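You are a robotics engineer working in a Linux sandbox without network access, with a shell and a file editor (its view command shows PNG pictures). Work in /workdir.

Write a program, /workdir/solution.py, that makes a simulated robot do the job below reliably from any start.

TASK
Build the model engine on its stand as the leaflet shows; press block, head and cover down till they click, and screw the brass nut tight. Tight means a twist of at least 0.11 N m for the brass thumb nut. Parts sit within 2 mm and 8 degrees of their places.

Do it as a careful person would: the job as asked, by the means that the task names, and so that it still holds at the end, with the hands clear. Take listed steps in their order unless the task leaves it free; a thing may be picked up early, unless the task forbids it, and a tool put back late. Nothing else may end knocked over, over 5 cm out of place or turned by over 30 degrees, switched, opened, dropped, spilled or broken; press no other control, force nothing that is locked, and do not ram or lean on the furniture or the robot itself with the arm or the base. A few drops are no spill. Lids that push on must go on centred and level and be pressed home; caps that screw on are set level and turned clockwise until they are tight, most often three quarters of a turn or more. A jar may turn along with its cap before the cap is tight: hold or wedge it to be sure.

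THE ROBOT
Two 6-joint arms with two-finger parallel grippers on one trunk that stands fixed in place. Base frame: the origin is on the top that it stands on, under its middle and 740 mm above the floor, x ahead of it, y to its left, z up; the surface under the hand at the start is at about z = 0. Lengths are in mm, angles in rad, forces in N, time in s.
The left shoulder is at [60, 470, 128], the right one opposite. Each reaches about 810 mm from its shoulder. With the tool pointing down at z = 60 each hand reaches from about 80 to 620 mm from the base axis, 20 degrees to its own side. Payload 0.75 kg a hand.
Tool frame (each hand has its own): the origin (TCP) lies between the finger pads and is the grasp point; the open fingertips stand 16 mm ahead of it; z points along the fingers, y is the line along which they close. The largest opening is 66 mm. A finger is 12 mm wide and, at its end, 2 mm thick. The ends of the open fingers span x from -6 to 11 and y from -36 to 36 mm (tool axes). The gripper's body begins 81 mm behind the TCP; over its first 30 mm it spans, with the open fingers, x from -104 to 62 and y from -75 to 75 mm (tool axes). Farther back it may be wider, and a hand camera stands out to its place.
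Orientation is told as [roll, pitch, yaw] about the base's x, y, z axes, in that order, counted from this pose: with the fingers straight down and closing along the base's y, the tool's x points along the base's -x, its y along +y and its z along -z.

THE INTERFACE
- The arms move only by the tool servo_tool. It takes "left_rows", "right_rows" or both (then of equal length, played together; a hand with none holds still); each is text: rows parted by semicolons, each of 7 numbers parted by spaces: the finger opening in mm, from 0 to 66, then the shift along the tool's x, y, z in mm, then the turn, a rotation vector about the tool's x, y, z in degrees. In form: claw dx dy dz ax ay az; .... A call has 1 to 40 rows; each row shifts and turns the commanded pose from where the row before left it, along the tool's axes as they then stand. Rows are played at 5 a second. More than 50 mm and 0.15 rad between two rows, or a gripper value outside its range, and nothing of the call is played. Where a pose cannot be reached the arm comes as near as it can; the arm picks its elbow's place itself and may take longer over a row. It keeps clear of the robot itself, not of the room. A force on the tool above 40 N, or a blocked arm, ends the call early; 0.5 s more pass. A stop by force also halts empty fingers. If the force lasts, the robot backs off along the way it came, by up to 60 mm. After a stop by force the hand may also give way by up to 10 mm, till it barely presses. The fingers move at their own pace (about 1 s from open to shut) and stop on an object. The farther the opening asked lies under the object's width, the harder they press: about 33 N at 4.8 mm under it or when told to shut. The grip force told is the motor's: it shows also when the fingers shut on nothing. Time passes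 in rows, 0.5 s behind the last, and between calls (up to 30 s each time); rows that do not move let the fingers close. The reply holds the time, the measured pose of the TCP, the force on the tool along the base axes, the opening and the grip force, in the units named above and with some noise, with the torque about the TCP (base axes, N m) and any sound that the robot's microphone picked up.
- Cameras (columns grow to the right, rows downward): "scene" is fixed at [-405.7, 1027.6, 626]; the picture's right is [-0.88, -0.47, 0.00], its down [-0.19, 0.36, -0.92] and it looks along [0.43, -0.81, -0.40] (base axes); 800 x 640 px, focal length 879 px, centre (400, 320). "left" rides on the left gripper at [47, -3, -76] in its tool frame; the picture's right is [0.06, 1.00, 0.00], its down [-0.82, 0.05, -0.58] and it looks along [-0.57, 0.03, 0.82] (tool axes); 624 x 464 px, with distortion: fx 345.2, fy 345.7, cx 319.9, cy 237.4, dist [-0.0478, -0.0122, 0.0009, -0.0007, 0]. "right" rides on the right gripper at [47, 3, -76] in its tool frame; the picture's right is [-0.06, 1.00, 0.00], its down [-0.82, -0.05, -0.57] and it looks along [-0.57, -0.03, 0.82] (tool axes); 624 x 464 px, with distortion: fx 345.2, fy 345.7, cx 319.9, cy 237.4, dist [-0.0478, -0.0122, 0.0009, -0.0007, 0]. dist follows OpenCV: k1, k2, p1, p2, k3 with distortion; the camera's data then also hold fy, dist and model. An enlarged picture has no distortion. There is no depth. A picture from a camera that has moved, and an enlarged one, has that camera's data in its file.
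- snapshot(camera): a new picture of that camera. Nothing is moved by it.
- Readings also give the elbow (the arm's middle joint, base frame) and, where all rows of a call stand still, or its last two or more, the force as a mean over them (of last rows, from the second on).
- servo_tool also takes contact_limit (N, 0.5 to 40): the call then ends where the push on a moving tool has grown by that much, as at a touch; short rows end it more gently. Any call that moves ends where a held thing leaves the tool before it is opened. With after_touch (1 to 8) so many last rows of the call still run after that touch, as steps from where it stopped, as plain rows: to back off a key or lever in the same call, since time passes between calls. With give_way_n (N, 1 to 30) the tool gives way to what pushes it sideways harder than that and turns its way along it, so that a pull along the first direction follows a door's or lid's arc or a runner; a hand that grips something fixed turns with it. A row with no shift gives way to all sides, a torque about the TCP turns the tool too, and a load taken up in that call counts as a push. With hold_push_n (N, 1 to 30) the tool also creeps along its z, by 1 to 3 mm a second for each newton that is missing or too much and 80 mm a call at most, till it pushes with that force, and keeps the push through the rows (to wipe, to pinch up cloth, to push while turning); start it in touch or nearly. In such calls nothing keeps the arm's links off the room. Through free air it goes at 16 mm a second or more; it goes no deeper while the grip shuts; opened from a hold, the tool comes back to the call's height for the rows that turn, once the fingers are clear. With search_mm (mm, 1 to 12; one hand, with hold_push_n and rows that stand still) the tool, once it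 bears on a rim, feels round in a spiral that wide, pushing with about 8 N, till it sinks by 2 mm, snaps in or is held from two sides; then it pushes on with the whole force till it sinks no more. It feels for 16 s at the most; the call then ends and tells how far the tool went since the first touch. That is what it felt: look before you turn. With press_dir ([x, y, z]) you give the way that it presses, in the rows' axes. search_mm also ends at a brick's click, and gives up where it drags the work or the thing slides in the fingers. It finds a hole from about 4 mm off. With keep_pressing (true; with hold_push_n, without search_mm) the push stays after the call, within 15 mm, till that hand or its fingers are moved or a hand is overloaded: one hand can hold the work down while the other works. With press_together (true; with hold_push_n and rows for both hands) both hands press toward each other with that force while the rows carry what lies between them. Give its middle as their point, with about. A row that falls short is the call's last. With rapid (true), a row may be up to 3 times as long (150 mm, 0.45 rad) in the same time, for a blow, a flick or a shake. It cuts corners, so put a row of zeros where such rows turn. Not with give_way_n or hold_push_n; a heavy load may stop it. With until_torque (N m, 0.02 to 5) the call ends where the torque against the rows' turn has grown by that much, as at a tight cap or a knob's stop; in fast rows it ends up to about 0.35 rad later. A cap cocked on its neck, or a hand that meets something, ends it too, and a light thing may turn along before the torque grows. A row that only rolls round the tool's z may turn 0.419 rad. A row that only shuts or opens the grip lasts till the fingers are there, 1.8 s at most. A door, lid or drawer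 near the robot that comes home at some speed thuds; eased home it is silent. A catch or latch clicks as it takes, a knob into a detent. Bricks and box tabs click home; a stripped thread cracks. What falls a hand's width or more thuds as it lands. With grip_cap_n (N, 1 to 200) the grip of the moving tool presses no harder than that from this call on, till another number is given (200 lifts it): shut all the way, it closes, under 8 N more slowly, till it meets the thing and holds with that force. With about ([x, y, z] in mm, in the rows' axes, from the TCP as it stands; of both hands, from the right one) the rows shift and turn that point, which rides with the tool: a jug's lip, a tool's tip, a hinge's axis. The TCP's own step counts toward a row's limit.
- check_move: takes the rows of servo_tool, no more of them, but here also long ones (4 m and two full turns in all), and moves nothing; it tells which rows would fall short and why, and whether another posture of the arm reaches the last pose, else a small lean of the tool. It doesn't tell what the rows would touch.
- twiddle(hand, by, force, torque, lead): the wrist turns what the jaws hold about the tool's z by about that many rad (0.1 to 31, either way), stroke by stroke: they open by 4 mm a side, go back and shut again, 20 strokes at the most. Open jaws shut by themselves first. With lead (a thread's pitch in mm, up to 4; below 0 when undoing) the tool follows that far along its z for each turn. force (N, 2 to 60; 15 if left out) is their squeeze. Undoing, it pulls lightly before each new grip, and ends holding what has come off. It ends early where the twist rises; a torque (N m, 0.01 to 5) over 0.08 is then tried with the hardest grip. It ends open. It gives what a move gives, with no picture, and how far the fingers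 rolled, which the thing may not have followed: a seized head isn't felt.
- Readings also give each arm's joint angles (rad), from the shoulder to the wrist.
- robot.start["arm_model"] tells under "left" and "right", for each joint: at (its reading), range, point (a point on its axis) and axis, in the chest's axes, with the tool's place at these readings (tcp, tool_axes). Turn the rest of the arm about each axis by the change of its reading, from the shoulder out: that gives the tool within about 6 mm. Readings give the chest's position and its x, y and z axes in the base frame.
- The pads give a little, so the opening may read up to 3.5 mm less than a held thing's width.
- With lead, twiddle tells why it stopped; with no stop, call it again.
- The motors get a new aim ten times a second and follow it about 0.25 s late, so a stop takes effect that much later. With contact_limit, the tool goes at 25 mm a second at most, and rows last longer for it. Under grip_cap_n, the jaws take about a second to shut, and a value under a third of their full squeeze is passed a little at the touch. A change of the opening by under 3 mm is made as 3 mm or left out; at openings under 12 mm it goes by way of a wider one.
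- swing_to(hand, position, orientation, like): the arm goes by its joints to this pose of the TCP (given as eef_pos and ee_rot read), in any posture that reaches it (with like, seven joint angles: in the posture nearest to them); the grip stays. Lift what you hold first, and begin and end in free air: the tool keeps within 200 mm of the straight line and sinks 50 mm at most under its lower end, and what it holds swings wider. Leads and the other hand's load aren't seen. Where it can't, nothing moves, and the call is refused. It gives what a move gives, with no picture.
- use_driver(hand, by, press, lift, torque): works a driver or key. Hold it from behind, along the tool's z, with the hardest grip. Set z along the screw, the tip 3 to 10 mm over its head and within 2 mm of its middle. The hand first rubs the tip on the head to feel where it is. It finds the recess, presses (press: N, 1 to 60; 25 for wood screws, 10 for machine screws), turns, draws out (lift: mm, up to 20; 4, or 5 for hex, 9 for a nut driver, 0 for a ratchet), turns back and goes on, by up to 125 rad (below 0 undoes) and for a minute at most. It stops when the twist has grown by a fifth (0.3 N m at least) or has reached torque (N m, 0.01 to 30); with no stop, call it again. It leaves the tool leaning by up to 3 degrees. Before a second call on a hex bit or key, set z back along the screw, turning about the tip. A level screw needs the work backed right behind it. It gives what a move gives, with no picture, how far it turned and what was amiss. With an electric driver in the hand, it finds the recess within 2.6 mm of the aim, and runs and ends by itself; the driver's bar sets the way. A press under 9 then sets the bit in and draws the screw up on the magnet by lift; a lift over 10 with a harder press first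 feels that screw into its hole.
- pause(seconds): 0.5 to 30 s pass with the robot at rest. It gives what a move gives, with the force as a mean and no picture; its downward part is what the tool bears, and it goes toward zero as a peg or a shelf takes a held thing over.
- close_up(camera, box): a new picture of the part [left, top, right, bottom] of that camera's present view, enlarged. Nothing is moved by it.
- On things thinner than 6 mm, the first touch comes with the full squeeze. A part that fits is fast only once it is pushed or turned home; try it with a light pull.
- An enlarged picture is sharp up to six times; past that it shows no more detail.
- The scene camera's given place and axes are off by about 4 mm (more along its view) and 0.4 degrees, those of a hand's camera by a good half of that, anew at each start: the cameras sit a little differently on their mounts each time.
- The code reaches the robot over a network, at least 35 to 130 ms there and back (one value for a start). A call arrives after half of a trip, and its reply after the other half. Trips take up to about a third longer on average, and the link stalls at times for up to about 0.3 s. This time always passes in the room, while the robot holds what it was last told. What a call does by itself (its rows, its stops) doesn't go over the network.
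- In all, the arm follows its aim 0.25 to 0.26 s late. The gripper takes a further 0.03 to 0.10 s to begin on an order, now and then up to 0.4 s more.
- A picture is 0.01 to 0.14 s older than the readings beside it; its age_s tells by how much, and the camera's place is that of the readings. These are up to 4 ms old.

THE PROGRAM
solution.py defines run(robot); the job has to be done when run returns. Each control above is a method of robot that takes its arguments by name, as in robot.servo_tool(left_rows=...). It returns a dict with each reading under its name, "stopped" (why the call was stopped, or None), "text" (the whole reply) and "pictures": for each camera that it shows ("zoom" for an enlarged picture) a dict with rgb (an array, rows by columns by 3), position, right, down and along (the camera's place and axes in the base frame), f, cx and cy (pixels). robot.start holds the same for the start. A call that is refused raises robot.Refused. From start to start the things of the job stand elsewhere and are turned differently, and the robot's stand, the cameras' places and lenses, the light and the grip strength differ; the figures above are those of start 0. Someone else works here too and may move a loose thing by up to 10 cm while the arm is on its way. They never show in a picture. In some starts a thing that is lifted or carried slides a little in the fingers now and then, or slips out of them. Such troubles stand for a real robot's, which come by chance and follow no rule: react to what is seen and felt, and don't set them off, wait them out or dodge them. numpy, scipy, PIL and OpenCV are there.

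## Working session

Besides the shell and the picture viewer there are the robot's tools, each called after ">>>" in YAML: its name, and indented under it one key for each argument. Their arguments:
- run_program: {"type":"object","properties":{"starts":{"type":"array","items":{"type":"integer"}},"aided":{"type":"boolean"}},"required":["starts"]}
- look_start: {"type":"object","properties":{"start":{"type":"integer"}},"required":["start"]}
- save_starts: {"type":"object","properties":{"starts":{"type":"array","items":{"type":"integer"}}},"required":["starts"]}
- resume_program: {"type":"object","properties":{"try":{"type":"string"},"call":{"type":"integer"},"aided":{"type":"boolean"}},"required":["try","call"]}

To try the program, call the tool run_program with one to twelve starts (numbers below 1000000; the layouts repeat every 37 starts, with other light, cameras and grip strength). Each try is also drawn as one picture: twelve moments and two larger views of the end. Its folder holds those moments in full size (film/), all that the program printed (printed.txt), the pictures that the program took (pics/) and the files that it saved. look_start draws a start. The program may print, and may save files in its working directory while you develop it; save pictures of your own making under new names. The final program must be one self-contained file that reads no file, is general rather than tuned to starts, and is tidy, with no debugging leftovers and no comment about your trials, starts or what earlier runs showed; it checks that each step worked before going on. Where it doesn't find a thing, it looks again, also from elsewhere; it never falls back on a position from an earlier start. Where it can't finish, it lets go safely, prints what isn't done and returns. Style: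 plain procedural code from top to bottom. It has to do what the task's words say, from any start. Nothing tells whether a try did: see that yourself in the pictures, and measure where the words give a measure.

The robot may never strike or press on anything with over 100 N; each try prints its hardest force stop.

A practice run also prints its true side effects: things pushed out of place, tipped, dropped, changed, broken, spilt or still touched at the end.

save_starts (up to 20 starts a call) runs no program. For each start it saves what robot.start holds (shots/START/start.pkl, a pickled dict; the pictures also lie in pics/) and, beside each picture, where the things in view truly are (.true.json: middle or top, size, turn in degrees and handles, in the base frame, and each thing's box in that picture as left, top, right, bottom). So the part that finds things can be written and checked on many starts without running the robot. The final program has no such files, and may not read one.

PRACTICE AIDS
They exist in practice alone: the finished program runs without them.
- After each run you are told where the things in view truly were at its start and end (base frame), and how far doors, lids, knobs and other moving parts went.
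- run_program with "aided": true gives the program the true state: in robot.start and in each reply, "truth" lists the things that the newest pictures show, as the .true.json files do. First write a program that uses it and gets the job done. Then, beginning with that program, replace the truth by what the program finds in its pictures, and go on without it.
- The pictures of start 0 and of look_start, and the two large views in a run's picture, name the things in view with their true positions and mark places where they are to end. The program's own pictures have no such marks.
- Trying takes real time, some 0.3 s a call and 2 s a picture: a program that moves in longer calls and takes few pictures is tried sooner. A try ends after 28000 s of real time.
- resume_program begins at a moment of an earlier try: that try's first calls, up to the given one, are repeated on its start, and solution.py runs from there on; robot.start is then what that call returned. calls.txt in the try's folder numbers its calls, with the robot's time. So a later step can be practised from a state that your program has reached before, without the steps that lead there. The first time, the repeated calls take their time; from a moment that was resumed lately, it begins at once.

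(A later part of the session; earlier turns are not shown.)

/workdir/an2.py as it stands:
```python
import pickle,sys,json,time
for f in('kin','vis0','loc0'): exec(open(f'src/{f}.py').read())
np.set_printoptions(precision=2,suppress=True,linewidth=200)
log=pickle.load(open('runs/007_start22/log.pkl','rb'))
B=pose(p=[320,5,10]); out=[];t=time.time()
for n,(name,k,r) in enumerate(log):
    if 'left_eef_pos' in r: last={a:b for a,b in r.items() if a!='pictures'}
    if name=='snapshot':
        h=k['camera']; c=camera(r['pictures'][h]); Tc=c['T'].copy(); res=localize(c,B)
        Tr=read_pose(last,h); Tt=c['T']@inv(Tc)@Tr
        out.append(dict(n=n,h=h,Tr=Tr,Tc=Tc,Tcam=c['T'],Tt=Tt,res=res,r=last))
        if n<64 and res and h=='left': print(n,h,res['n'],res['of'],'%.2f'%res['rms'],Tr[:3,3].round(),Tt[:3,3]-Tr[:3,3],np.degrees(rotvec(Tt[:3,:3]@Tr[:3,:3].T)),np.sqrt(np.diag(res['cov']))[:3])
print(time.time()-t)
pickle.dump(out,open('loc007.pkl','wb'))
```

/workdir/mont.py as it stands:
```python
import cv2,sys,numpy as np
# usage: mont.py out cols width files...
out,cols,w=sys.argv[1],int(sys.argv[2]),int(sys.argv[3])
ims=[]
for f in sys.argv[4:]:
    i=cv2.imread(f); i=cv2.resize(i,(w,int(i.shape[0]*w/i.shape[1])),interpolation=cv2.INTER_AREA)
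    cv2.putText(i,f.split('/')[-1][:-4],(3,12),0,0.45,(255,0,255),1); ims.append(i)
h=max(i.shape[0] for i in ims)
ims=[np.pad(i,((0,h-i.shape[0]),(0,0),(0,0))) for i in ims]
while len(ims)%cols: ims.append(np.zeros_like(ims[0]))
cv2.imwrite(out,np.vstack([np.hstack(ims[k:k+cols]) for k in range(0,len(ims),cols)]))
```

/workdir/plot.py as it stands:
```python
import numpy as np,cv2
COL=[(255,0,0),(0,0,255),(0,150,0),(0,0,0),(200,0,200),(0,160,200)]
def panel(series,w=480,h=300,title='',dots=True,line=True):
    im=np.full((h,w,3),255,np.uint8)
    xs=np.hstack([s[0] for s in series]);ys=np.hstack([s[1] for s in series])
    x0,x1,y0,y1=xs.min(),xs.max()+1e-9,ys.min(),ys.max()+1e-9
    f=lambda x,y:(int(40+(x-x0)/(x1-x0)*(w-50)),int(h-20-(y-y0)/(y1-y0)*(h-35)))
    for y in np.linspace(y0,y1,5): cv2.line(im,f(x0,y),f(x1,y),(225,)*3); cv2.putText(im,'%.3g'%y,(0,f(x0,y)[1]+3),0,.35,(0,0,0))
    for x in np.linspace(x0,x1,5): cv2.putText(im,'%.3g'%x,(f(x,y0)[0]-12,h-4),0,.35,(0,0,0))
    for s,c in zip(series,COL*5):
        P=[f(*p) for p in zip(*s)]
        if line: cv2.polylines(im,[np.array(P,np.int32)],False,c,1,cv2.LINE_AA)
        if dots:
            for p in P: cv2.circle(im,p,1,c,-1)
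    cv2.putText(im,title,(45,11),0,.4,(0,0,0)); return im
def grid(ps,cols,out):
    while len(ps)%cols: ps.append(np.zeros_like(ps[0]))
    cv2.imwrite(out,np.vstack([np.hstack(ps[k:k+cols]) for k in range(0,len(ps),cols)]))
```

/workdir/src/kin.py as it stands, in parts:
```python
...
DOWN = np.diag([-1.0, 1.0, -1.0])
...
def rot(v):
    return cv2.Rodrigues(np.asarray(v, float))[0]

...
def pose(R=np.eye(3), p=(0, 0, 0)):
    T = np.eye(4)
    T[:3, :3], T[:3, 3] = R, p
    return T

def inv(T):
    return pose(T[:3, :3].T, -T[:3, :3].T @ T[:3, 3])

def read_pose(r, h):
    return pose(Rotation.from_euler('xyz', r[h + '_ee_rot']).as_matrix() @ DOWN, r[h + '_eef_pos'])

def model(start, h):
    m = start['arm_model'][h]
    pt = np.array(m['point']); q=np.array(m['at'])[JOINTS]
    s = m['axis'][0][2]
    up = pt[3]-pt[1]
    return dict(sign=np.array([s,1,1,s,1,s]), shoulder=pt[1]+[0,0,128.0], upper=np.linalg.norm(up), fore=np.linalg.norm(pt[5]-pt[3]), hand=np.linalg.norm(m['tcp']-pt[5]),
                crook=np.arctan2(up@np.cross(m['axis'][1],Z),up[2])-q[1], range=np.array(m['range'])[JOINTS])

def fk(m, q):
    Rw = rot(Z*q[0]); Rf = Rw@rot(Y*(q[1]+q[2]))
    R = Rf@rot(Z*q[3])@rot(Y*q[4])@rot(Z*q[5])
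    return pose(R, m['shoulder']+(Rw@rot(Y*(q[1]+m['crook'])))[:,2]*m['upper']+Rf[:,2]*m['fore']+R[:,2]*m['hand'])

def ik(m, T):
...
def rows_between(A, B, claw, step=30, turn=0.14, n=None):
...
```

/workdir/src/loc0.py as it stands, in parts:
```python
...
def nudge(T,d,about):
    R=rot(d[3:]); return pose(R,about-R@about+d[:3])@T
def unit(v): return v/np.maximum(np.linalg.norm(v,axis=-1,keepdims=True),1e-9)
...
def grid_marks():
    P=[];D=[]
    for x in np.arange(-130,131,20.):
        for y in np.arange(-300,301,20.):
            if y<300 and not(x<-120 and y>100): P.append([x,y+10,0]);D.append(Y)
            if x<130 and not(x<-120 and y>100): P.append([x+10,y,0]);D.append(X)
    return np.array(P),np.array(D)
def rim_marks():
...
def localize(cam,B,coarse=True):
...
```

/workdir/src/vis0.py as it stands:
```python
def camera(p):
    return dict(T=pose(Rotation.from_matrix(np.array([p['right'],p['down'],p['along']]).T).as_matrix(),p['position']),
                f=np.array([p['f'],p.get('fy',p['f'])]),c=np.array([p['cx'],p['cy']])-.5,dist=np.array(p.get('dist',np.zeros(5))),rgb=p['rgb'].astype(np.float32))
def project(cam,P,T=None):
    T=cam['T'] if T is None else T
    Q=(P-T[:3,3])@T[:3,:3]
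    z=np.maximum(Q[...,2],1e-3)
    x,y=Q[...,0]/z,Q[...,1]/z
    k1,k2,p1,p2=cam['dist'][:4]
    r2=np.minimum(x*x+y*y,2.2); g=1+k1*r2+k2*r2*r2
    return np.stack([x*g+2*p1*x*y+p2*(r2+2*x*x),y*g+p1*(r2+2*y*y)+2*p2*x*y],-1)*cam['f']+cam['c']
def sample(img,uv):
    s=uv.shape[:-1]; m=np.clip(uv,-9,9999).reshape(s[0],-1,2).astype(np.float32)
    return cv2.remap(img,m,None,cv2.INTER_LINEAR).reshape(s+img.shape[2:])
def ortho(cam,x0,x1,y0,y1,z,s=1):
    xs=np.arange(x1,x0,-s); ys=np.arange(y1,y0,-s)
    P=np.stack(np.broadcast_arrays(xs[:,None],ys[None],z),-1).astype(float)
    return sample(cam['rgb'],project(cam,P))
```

View /workdir/v/a.png

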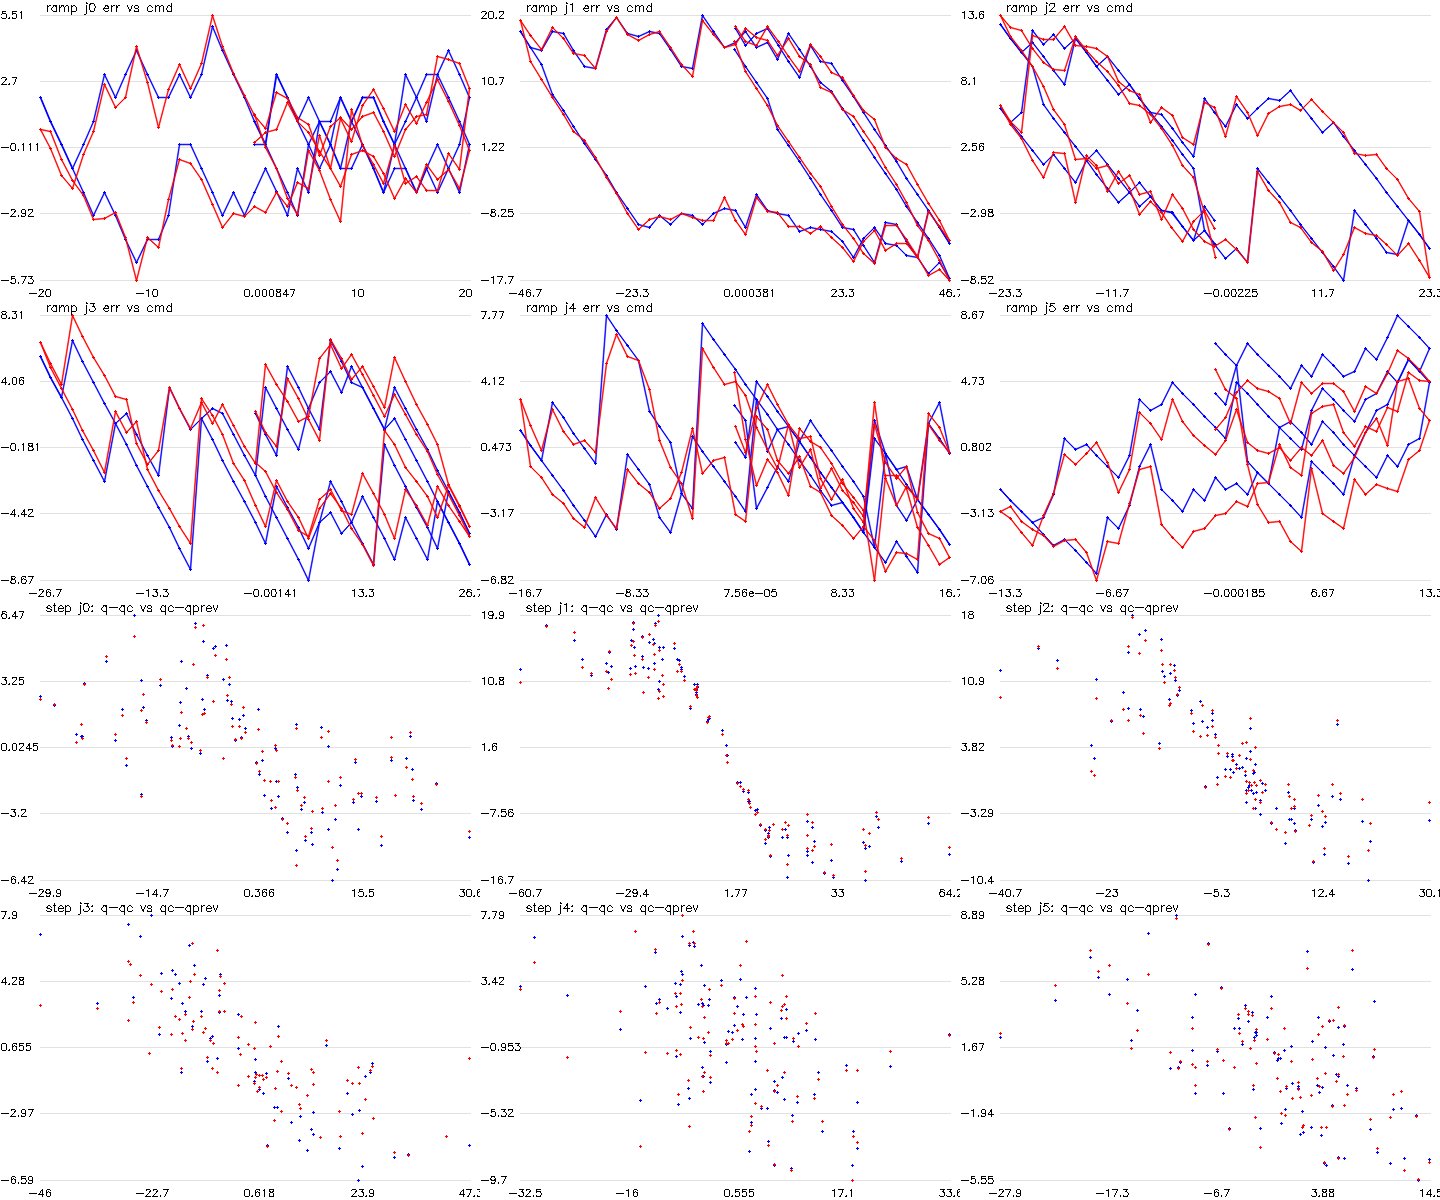

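```bash
cd /workdir
cat > an5.py <<'E'
import pickle,sys,json,time
from scipy.optimize import least_squares
for f in('kin','vis0','loc0'): exec(open(f'src/{f}.py').read())
np.set_printoptions(precision=3,suppress=True,linewidth=200)
out=pickle.load(open('loc007.pkl','rb')); s=pickle.load(open('shots/22/start.pkl','rb'))
for h in('left','right'):
    D=[o for o in out if o['h']==h and o['n']<126 and o['res'] and o['res']['n']>30]
    c0=camera(s['pictures'][h])
    def res(o,g,d):
        c=dict(c0,f=c0['f']+g[:2],c=c0['c']+g[2:4],dist=c0['dist']+np.r_[g[4:8]*.01,0]); T=nudge(o['Tcam'],d*[1,1,1,.01,.01,.01],o['Tcam'][:3,3]); r=o['res'];ok=abs(r['e'])<.8
        P=r['P'][ok]*[1+g[8]*.001,1,1]
        a=project(c,P,T);b=project(c,P+r['D'][ok]*.1,T);t=unit(b-a);v=r['uv'][ok]-a
        return t[:,0]*v[:,1]-t[:,1]*v[:,0]
    g=np.zeros(9);d=np.zeros((len(D),6))
    for it in range(4):
        A=[];b=[]
        for i,o in enumerate(D):
            e=res(o,g,d[i]);J=np.zeros((len(e),9+6*len(D)))
            for k in range(9): J[:,k]=(res(o,g+1e-3*np.eye(9)[k],d[i])-e)/1e-3
            for k in range(6): J[:,9+6*i+k]=(res(o,g,d[i]+1e-3*np.eye(6)[k])-e)/1e-3
            A.append(J);b.append(e)
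        A=np.vstack(A);b=np.hstack(b);x=-np.linalg.lstsq(A,b,rcond=None)[0];g+=x[:9];d+=x[9:].reshape(-1,6)
        if it in(0,3):print(h,b.std(),g)
    print(np.sqrt(np.diag(np.linalg.inv(A.T@A)))[:9]*b.std())
    P=np.vstack([o['res']['P'][abs(o['res']['e'])<.8] for o in D]);Dd=np.vstack([o['res']['D'][abs(o['res']['e'])<.8] for o in D])
    print('x lines',[round(b[(P[:,0]==x)&(Dd[:,1]==1)].mean(),2).item() for x in np.unique(P[Dd[:,1]==1,0])])
    print('y lines',[round(b[(P[:,1]==x)&(Dd[:,0]==1)].mean(),2).item() for x in np.unique(P[Dd[:,0]==1,1])])
E
python3 an5.py
```

```text
left 0.25033814964847084 [-0.255 -0.352 -0.292  0.543 -0.049  0.016  0.014 -0.001 -7.726]
left 0.11344597921100852 [-0.265 -0.36  -0.287  0.53  -0.051  0.018  0.015 -0.001 -7.692]
[0.237 0.214 0.147 0.246 0.04  0.035 0.009 0.009 0.097]
x lines [-0.0, -0.0, -0.01, 0.03, 0.05, -0.04, -0.0, 0.0, -0.01, 0.02, -0.02, 0.04, -0.01]
y lines [-0.05, 0.1, 0.01, -0.01, -0.01, -0.02, -0.01, -0.05, -0.0, -0.0, -0.01, -0.03, 0.03, 0.01, 0.02, 0.04, 0.09, 0.03, -0.03, 0.01, 0.02, -0.01, -0.02, -0.04, -0.0, 0.01, -0.0, 0.01, -0.03, 0.01, 0.01]
right 0.2287065299337922 [ 0.388  0.382 -0.254  0.044 -0.01   0.009 -0.005 -0.015 -6.918]
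right 0.10657864971506074 [ 0.394  0.385 -0.245  0.041 -0.01   0.009 -0.005 -0.015 -6.894]
[0.113 0.113 0.077 0.097 0.023 0.021 0.005 0.005 0.063]
x lines [-0.01, 0.05, -0.01, 0.01, 0.03, -0.0, -0.02, -0.01, 0.0, 0.0, -0.01, 0.02, 0.02, -0.01]
y lines [0.01, 0.01, 0.0, -0.0, -0.01, -0.02, -0.02, -0.01, -0.01, 0.0, 0.0, 0.02, 0.06, 0.05, 0.03, 0.04, 0.01, 0.04, 0.0, 0.11, 0.01, -0.05, -0.0, -0.08, -0.01, -0.04, -0.01, -0.04, -0.1, -0.08, 0.0]
```

```bash
cd /workdir; sed -i 's/    return np.array(P),np.array(D)/    return np.array(P)*[296\/300,636\/640,1],np.array(D)/' src/loc0.py; python3 an2.py | tail -3; python3 an3.py | head -18; python3 an5.py | grep -v lines
```

```text
59 left 47 47 0.10 [243. 294. 244.] [-0.6   1.26 -1.56] [-1.64  0.57 -2.24] [1.72 1.45 0.69]
62 left 44 44 0.08 [224. 195. 272.] [ 0.07 -0.39 -3.21] [-0.38  1.73 -2.33] [1.07 0.68 0.48]
10.47012710571289
left  37 [0.84 1.3  1.8  0.98 0.97 2.29] 13.76 [0.] 
left t 37 [0.85 0.63 0.78 0.29 0.26 0.18] 3.1 [-0.21  1.3   1.63] [ 0.45 -0.22  2.62]
left tw 37 [0.7  0.53 0.75 0.17 0.17 0.12] 1.86 [-1.27  1.4   1.54] 
left tj 37 [0.62 0.29 0.37 0.09 0.16 0.04] 0.85 [-0.87  1.67  0.8 ] [-0.05 -0.19  2.88  0.34 -0.16  0.33 -0.64 -0.21]
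left tjg 37 [0.62 0.26 0.34 0.07 0.15 0.04] 0.78 [-0.82  1.67  0.47] 
left tjgs 37 [0.62 0.27 0.36 0.07 0.15 0.04] 0.76 [-0.83  1.66  0.36] 
left tjgw 37 [0.39 0.24 0.32 0.05 0.08 0.03] 0.52 [-0.91  1.75  0.56] 
left tjgwr 37 [0.36 0.25 0.31 0.05 0.08 0.03] 0.51 [-0.91  1.74  0.84] 
left tjgwc 37 [0.4  0.23 0.32 0.04 0.08 0.03] 0.51 [-0.89  1.74  0.58] 
right  41 [1.36 3.95 3.7  2.83 1.66 0.84] 19.46 [0.] 
right t 41 [1.25 3.32 1.71 1.29 1.21 0.79] 12.96 [-1.8   1.5   3.12] [-2.35  0.24 -1.3 ]
right tw 41 [1.44 3.09 1.89 0.37 0.43 0.48] 7.33 [-3.59  1.39  2.38] 
right tj 41 [0.67 3.27 0.61 0.16 0.1  0.07] 4.11 [-2.61 -0.56  3.9 ] [-0.23  0.11 -2.26 -1.21  0.01  0.11  2.68  0.03]
right tjg 41 [0.58 3.18 0.46 0.19 0.16 0.06] 3.93 [-2.67 -0.5   5.17] 
right tjgs 41 [0.58 3.14 0.47 0.18 0.16 0.06] 3.87 [-2.77 -0.59  4.93] 
right tjgw 41 [0.34 3.   0.37 0.13 0.08 0.07] 3.67 [-3.36  0.33  4.41] 
right tjgwr 41 [0.36 2.98 0.36 0.11 0.07 0.06] 3.64 [-3.29  0.36  4.7 ] 
right tjgwc 41 [0.33 2.9  0.42 0.13 0.08 0.07] 3.57 [-3.21  0.29  2.86] 
left 0.12527559366508176 [-0.99  -1.034 -0.292  0.224 -0.094  0.048  0.027 -0.013 -0.484]
left 0.12131883749547998 [-0.989 -1.033 -0.291  0.222 -0.093  0.047  0.027 -0.013 -0.484]
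[0.301 0.269 0.168 0.296 0.047 0.042 0.011 0.01  0.118]
right 0.1078186185943595 [ 0.329  0.325 -0.295  0.008 -0.01   0.014 -0.006 -0.017  0.241]
right 0.10679172718795914 [ 0.329  0.325 -0.297  0.008 -0.011  0.015 -0.006 -0.017  0.241]
[0.12  0.121 0.08  0.101 0.024 0.021 0.005 0.005 0.067]
```

```bash
cd /workdir
cat > exp4.py <<'E'
import pickle, os, time, sys
def run(robot):
    np.seterr(all='ignore')
    log=[('start',{}, robot.start)]
    def call(name,**k):
        r=getattr(robot,name)(**k)
        log.append((name,k,r)); return r
    H=('left','right')
    M={h:model(robot.start,h) for h in H}; C={h:read_pose(robot.start,h) for h in H}
    def go(h,G,claw=66):
        q0,q1=ik(M[h],C[h]),ik(M[h],G)
        for n in range(1,80):
            Ts=[fk(M[h],q0+(q1-q0)*i/n) for i in range(n+1)]
            rows=sum([rows_between(a,b,claw,step=40) for a,b in zip(Ts,Ts[1:])],[])
            if len(rows)==n: break
        rows+=['%f 0 0 0 0 0 0'%claw]
        for k in range(0,len(rows),40): r=call('servo_tool',**{h+'_rows':';'.join(rows[k:k+40])})
        C[h]=G
        if r['stopped']:
            print(r['stopped']); C[h]=read_pose(r,h)
    def snap(h,c=None,rad=80):
        r=call('snapshot',camera=h)
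        if c is not None:
            cam=camera(r['pictures'][h]); u,v=project(cam,np.array(c,float)); w=min(300,rad*345/np.linalg.norm(cam['T'][:3,3]-c))
            u=np.clip(u,w,623-w);v=np.clip(v,w*.74,463-w*.74)
            call('close_up',camera=h,box=[int(u-w),int(v-w*.74),int(u+w),int(v+w*.74)])
    def lookpose(c,dist,az,el):
        R=rot(Z*az)@rot(Y*(el-np.pi/2+.66))@DOWN
        d=R@unit(np.array([-.61,0,.79]))
        return pose(R,c-d*dist-R@[47,0,-76])
    # gripper portrait
    go('right',pose(DOWN,[300,-200,250]))
    c=np.array([300,130,290]); go('right',lookpose(c,330,np.pi/2,0))
    for az,claw in((0,66),(-np.pi/2,66),(-np.pi/2,23),(-np.pi/2,0)):
        go('left',pose(rot(Z*az)@DOWN,[300,130,260]),claw); call('pause',seconds=1); snap('right',c+[0,0,50],170); snap('right',c-[0,0,10],70); snap('left')
    home={'left':pose(DOWN,[300,300,230]),'right':pose(DOWN,[300,-300,230])}
    for h in H: go(h,home[h])
    T=[(t['name'],np.array(t['centre']),max(t['size'])*.6+12) for t in robot.start['truth'] if 'engine' not in t['name']]
    hd=[c for n,c,_ in T if n=='cylinder head'][0]
    T.append(('stand',hd+[-160,-40,10],100))
    for n,c,rad in T:
      for h in (H if n in('stand','cylinder head') else ['left' if c[1]>0 else 'right']):
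        k=0
        for az,el in((0,1.45),(0,.7),(1.57,.75),(-1.57,.75),(2.6,.9),(-2.6,.9)):
            G=lookpose(c,270 if rad>60 else 230,az,el); G[2,3]=max(G[2,3],175); q=ik(M[h],G); w=G[:3,3]-200*G[:3,2]
            if not np.isfinite(q).all() or abs(q[5])>2.9 or not .3<q[4]<2.15 or q[1]<-.45 or (w[0]<110 and abs(w[1])<130) or w[0]>hd[0]+60 or (rad<60 and k>=2): continue
            go(h,G); log.append(('note',dict(name=n,c=c),{})); snap(h,c,rad); k+=1
        go(h,home[h])
    pickle.dump(log,open('log.pkl','wb'))
E
cat src/kin.py src/vis0.py src/loc0.py exp4.py > solution.py
```

```text
(no output)
```

>>> run_program:
  starts: [21,24]
  aided: true

```text
start 21: the program ran to its end; ended at 250 s after 198 calls; force stops 0; side effects: none; picture: runs/009_start21/film.png
truly, at the start (base frame, mm): crankshaft middle [285.0, 223.0, 34.0], turned -90.0 degrees; piston middle [212.0, 290.0, 36.0], turned -90.0 degrees; piston middle [261.0, 386.0, 12.0], turned 104.0 degrees; piston middle [167.0, 231.0, 21.0], turned 107.0 degrees; piston middle [224.0, 439.0, 11.0], turned 21.0 degrees; camshaft middle [258.0, -208.0, 25.0], turned -90.0 degrees; camshaft middle [308.0, -208.0, 25.0], turned -90.0 degrees; spark plug boot middle [343.0, -151.0, 23.0], turned -6.0 degrees; spark plug boot middle [367.0, -233.0, 23.0], turned 22.0 degrees; spark plug boot middle [246.0, -368.0, 7.0], turned -177.0 degrees; spark plug boot middle [200.0, -299.0, 23.0], turned 111.0 degrees; air cleaner middle [482.0, -316.0, 14.0], turned -105.0 degrees; cylinder block middle [390.0, 223.0, 48.0], turned -90.0 degrees; cylinder head middle [411.0, 45.0, 39.0], turned -90.0 degrees; cam cover middle [420.0, -135.0, 24.0], turned -90.0 degrees; brass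 thumb nut middle [435.0, -240.0, 17.0], turned -107.0 degrees
truly, at the end (base frame, mm): crankshaft middle [285.0, 223.0, 34.0], turned -90.0 degrees; piston middle [212.0, 290.0, 36.0], turned -90.0 degrees; piston middle [261.0, 386.0, 12.0], turned 104.0 degrees; piston middle [167.0, 231.0, 21.0], turned 107.0 degrees; piston middle [224.0, 439.0, 11.0], turned 21.0 degrees; camshaft middle [258.0, -208.0, 25.0], turned -90.0 degrees; camshaft middle [308.0, -208.0, 25.0], turned -90.0 degrees; spark plug boot middle [343.0, -151.0, 23.0], turned -6.0 degrees; spark plug boot middle [367.0, -233.0, 23.0], turned 22.0 degrees; spark plug boot middle [246.0, -368.0, 7.0], turned -177.0 degrees; spark plug boot middle [200.0, -299.0, 23.0], turned 111.0 degrees; air cleaner middle [482.0, -316.0, 14.0], turned -105.0 degrees; cylinder block middle [390.0, 223.0, 48.0], turned -90.0 degrees; cylinder head middle [411.0, 45.0, 39.0], turned -90.0 degrees; cam cover middle [420.0, -135.0, 24.0], turned -90.0 degrees; brass thumb nut middle [435.0, -240.0, 17.0], turned -107.0 degrees

start 24: the program ran to its end; ended at 252 s after 189 calls; force stops 0; side effects: none; picture: runs/009_start24/film.png
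truly, at the start (base frame, mm): crankshaft middle [288.0, 315.0, 27.0], turned 168.0 degrees; piston middle [149.0, 284.0, 22.0], turned 168.0 degrees; piston middle [78.0, 308.0, 21.0], turned -34.0 degrees; piston middle [184.0, 122.0, 33.0], turned 105.0 degrees; piston middle [177.0, 334.0, 23.0], turned 52.0 degrees; camshaft middle [158.0, -208.0, 25.0], turned -90.0 degrees; camshaft middle [208.0, -208.0, 25.0], turned -90.0 degrees; spark plug boot middle [71.0, -225.0, 23.0], turned 172.0 degrees; spark plug boot middle [243.0, -325.0, 13.0], turned 100.0 degrees; spark plug boot middle [36.0, -277.0, 7.0], turned -75.0 degrees; spark plug boot middle [105.0, -314.0, 23.0], turned -70.0 degrees; air cleaner middle [360.0, -274.0, 17.0], turned -98.0 degrees; cylinder block middle [286.0, 198.0, 37.0], turned 129.0 degrees; cylinder head middle [311.0, 45.0, 39.0], turned -90.0 degrees; cam cover middle [310.0, -125.0, 24.0], turned -90.0 degrees; brass thumb nut middle [253.0, -284.0, 17.0], turned -63.0 degrees
truly, at the end (base frame, mm): crankshaft middle [288.0, 315.0, 27.0], turned 168.0 degrees; piston middle [149.0, 284.0, 22.0], turned 168.0 degrees; piston middle [78.0, 308.0, 21.0], turned -34.0 degrees; piston middle [184.0, 122.0, 33.0], turned 105.0 degrees; piston middle [177.0, 334.0, 23.0], turned 52.0 degrees; camshaft middle [158.0, -208.0, 25.0], turned -90.0 degrees; camshaft middle [208.0, -208.0, 25.0], turned -90.0 degrees; spark plug boot middle [71.0, -225.0, 23.0], turned 172.0 degrees; spark plug boot middle [243.0, -325.0, 13.0], turned 100.0 degrees; spark plug boot middle [36.0, -277.0, 7.0], turned -75.0 degrees; spark plug boot middle [105.0, -314.0, 23.0], turned -70.0 degrees; air cleaner middle [360.0, -274.0, 17.0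], turned -98.0 degrees; cylinder block middle [286.0, 198.0, 37.0], turned 129.0 degrees; cylinder head middle [311.0, 45.0, 39.0], turned -90.0 degrees; cam cover middle [310.0, -125.0, 24.0], turned -90.0 degrees; brass thumb nut middle [253.0, -284.0, 17.0], turned -63.0 degrees
```

```bash
cd /workdir; d=runs/009_start21; python3 mont.py v/a.png 3 624 $(ls $d/pics/*zoom.png | sed -n '1,4p;6p;8p') $(ls $d/pics/*left.png | sed -n '3,5p')
```

```text
(no output)
```

View /workdir/v/a.png

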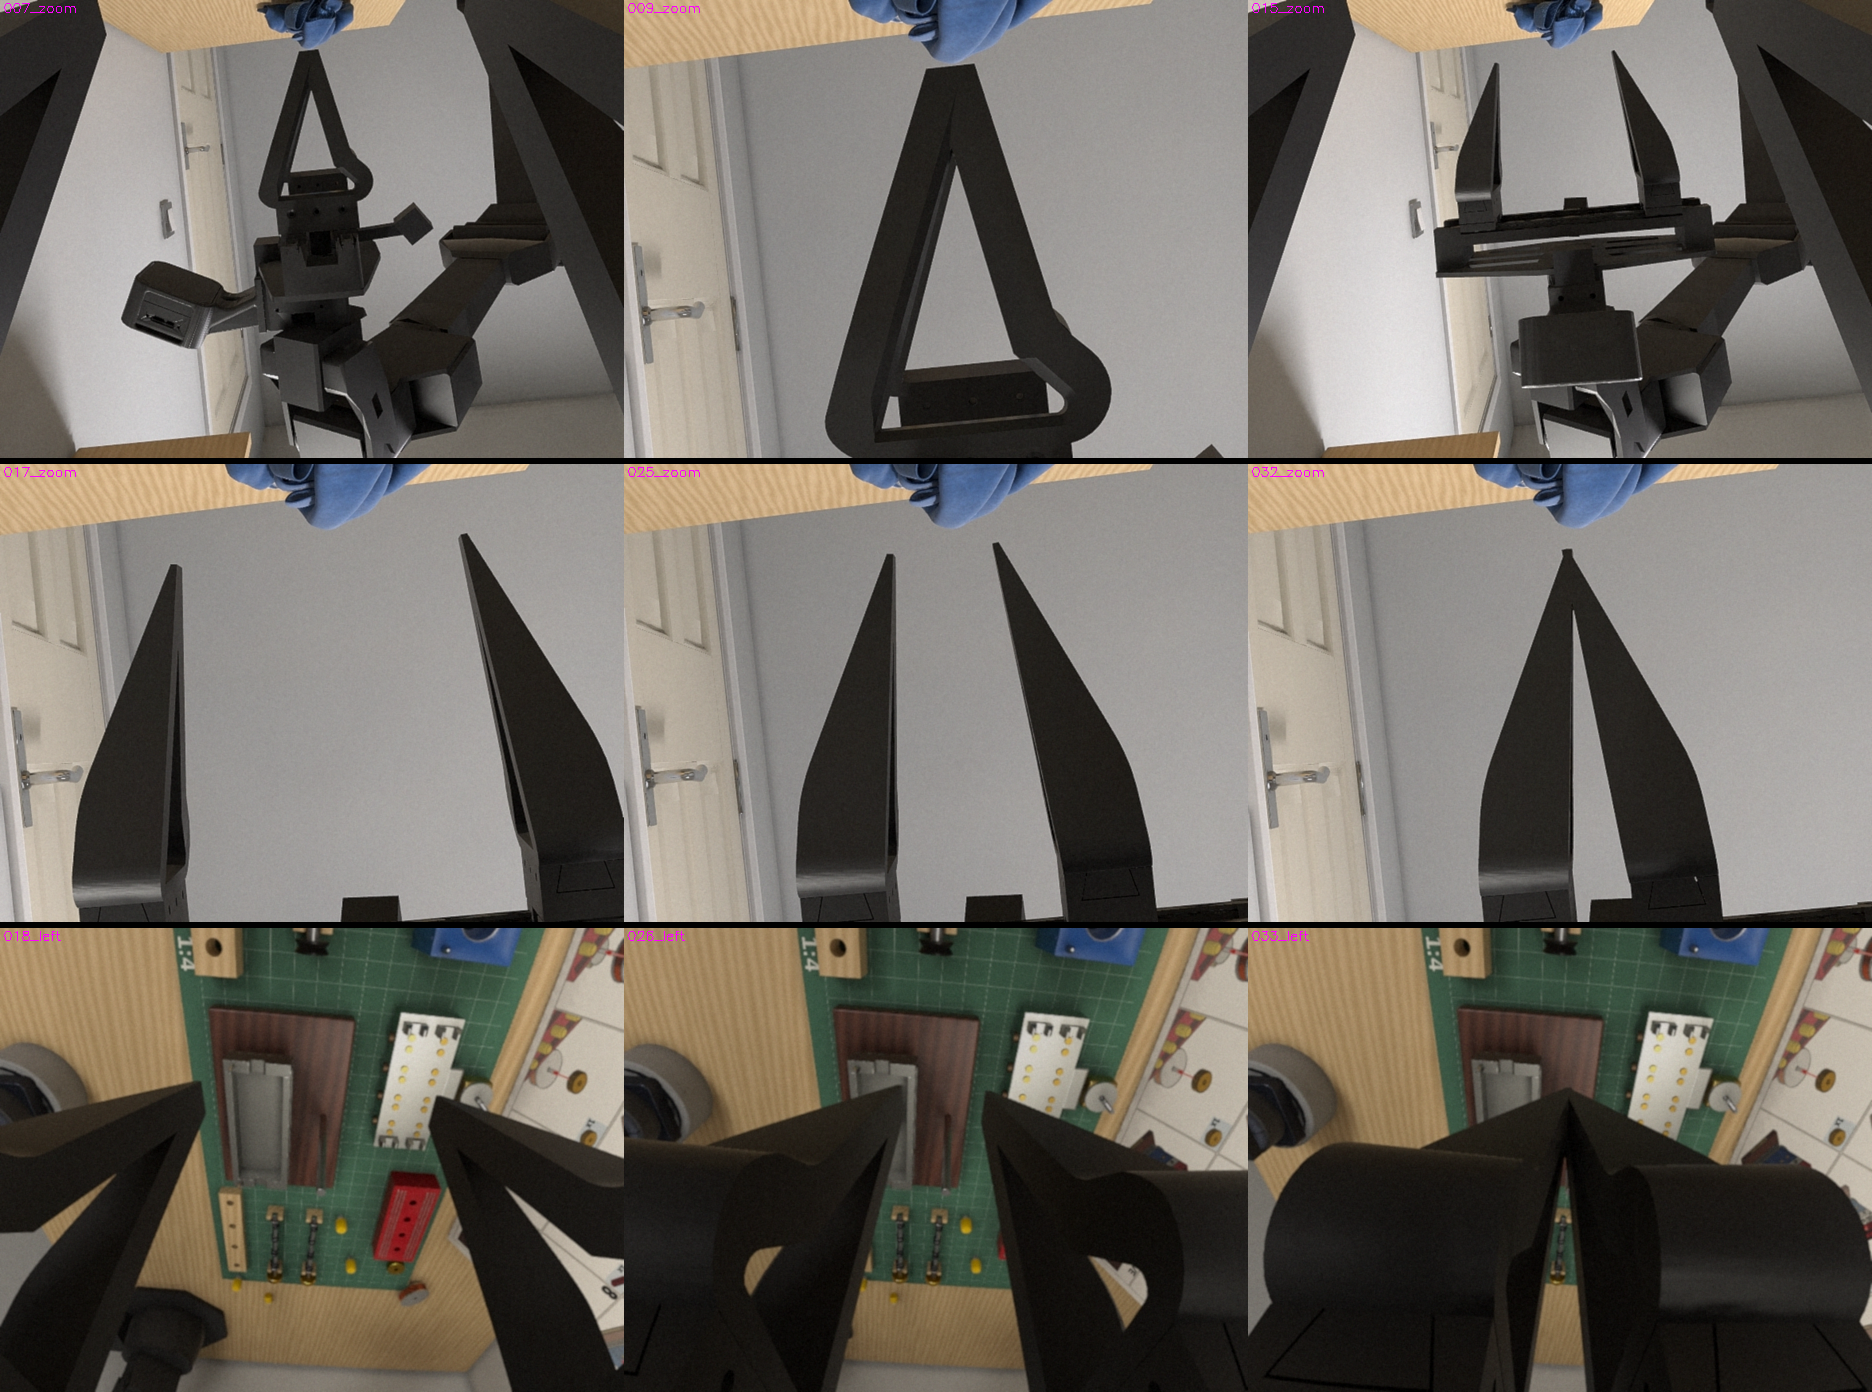

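```bash
cd /workdir
cat > an6.py <<'E'
import pickle,sys,json,time
for f in('kin','vis0','loc0'): exec(open(f'src/{f}.py').read())
np.set_printoptions(precision=2,suppress=True,linewidth=200)
V=[]
for st,bx in((21,320),(24,220)):
  log=pickle.load(open(f'runs/009_start{st}/log.pkl','rb'))
  B=pose(p=[bx,5,10])
  for n,(name,k,r) in enumerate(log):
    if name=='note':
        h=log[n+1][1]['camera']; c=camera(log[n+1][2]['pictures'][h]); Tc=c['T'].copy()
        try: res=localize(c,B)
        except Exception as e: res=None
        z=camera(log[n+2][2]['pictures']['zoom']); z['T']=inv(B)@c['T']; z['rgb']=z['rgb'].astype(np.uint8)
        Tr=read_pose(log[n-1][2],h); Tt=c['T']@inv(Tc)@Tr
        V.append(dict(z,name=k['name'],at=k['c']-B[:3,3],st=st,h=h,n=res and res['n'],err=np.linalg.norm(Tt[:3,3]-Tr[:3,3])))
pickle.dump(V,open('views009.pkl','wb'))
import itertools
for key,g in itertools.groupby(enumerate(V),lambda a:(a[1]['st'],a[1]['name'],tuple(a[1]['at'].tolist()))): print(key,[(i,int(v['n'] or 0),int(v['err'])) for i,v in g])
E
python3 an6.py
cat > sv.py <<'E'
import pickle,sys,cv2,numpy as np
V=pickle.load(open('views009.pkl','rb'));ims=[]
for i in sys.argv[1:]:
    im=np.zeros((464,624,3),np.uint8);a=V[int(i)]['rgb'][:,:,::-1];im[:a.shape[0],:a.shape[1]]=a;cv2.putText(im,i,(3,15),0,.6,(255,0,255),2);ims.append(im)
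while len(ims)%3: ims.append(ims[0]*0)
cv2.imwrite('v/a.png',np.vstack([np.hstack(ims[k:k+3]) for k in range(0,len(ims),3)]))
E
```

```text
(21, 'crankshaft', (-35.0, 218.0, 24.0)) [(0, 10, 3), (1, 14, 7), (2, 24, 5), (3, 28, 3), (4, 16, 4)]
(21, 'piston', (-108.0, 285.0, 26.0)) [(5, 2, 2), (6, 0, 0)]
(21, 'piston', (-59.0, 381.0, 2.0)) [(7, 6, 3), (8, 0, 6)]
(21, 'piston', (-153.0, 226.0, 11.0)) [(9, 5, 4), (10, 9, 0)]
(21, 'piston', (-96.0, 434.0, 1.0)) [(11, 0, 0), (12, 0, 6)]
(21, 'camshaft', (-62.0, -213.0, 15.0)) [(13, 55, 10), (14, 58, 10), (15, 30, 8), (16, 41, 7), (17, 20, 8)]
(21, 'camshaft', (-12.0, -213.0, 15.0)) [(18, 41, 9), (19, 52, 9), (20, 79, 6), (21, 50, 8), (22, 30, 7)]
(21, 'spark plug boot', (23.0, -156.0, 13.0)) [(23, 32, 9), (24, 37, 8)]
(21, 'spark plug boot', (47.0, -238.0, 13.0)) [(25, 31, 9), (26, 35, 7)]
(21, 'spark plug boot', (-74.0, -373.0, -3.0)) [(27, 17, 6), (28, 0, 6)]
(21, 'spark plug boot', (-120.0, -304.0, 13.0)) [(29, 19, 9), (30, 11, 9)]
(21, 'air cleaner', (162.0, -321.0, 4.0)) [(31, 10, 4)]
(21, 'cylinder block', (70.0, 218.0, 38.0)) [(32, 9, 1), (33, 6, 13), (34, 15, 4), (35, 25, 2)]
(21, 'cylinder head', (91.0, 40.0, 29.0)) [(36, 12, 20), (37, 26, 4), (38, 29, 12), (39, 40, 11)]
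(21, 'cam cover', (100.0, -140.0, 14.0)) [(40, 14, 20), (41, 56, 6)]
(21, 'brass thumb nut', (115.0, -245.0, 7.0)) [(42, 25, 6), (43, 64, 5)]
(21, 'stand', (-69.0, 0.0, 39.0)) [(44, 11, 29), (45, 21, 7), (46, 14, 15), (47, 5, 3), (48, 22, 12)]
(24, 'crankshaft', (68.0, 310.0, 17.0)) [(49, 84, 5), (50, 57, 4), (51, 52, 3)]
(24, 'piston', (-71.0, 279.0, 12.0)) [(52, 62, 5), (53, 47, 5)]
(24, 'piston', (-142.0, 303.0, 11.0)) [(54, 21, 3)]
(24, 'piston', (-36.0, 117.0, 23.0)) [(55, 64, 6), (56, 60, 5)]
(24, 'piston', (-43.0, 329.0, 13.0)) [(57, 44, 4), (58, 37, 4)]
(24, 'camshaft', (-62.0, -213.0, 15.0)) [(59, 111, 3), (60, 109, 3), (61, 100, 3), (62, 92, 3)]
(24, 'camshaft', (-12.0, -213.0, 15.0)) [(63, 100, 3), (64, 101, 2), (65, 88, 2), (66, 121, 3), (67, 96, 3)]
(24, 'spark plug boot', (-149.0, -230.0, 13.0)) [(68, 58, 3), (69, 96, 3)]
(24, 'spark plug boot', (23.0, -330.0, 3.0)) [(70, 49, 3), (71, 46, 2)]
(24, 'spark plug boot', (-184.0, -282.0, -3.0)) [(72, 72, 2), (73, 10, 3)]
(24, 'spark plug boot', (-115.0, -319.0, 13.0)) [(74, 23, 3)]
(24, 'air cleaner', (140.0, -279.0, 7.0)) [(75, 37, 3), (76, 100, 3)]
(24, 'cylinder block', (66.0, 193.0, 27.0)) [(77, 96, 5), (78, 71, 5), (79, 60, 5), (80, 73, 4)]
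(24, 'cylinder head', (91.0, 40.0, 29.0)) [(81, 103, 6), (82, 106, 5), (83, 97, 3), (84, 66, 4)]
(24, 'cam cover', (90.0, -130.0, 14.0)) [(85, 71, 3), (86, 104, 3)]
(24, 'brass thumb nut', (33.0, -289.0, 7.0)) [(87, 80, 2), (88, 59, 2)]
(24, 'stand', (-69.0, 0.0, 39.0)) [(89, 75, 7), (90, 83, 6), (91, 89, 6), (92, 64, 3), (93, 64, 4), (94, 47, 4)]
numpy/_core/fromnumeric.py:3860: RuntimeWarning: Mean of empty slice.
  return _methods._mean(a, axis=axis, dtype=dtype,
numpy/_core/_methods.py:144: RuntimeWarning: invalid value encountered in scalar divide
  ret = ret.dtype.type(ret / rcount)
```

```bash
cd /workdir; python3 sv.py 52 56 9 72 86 88 79 61 82
```

```text
(no output)
```

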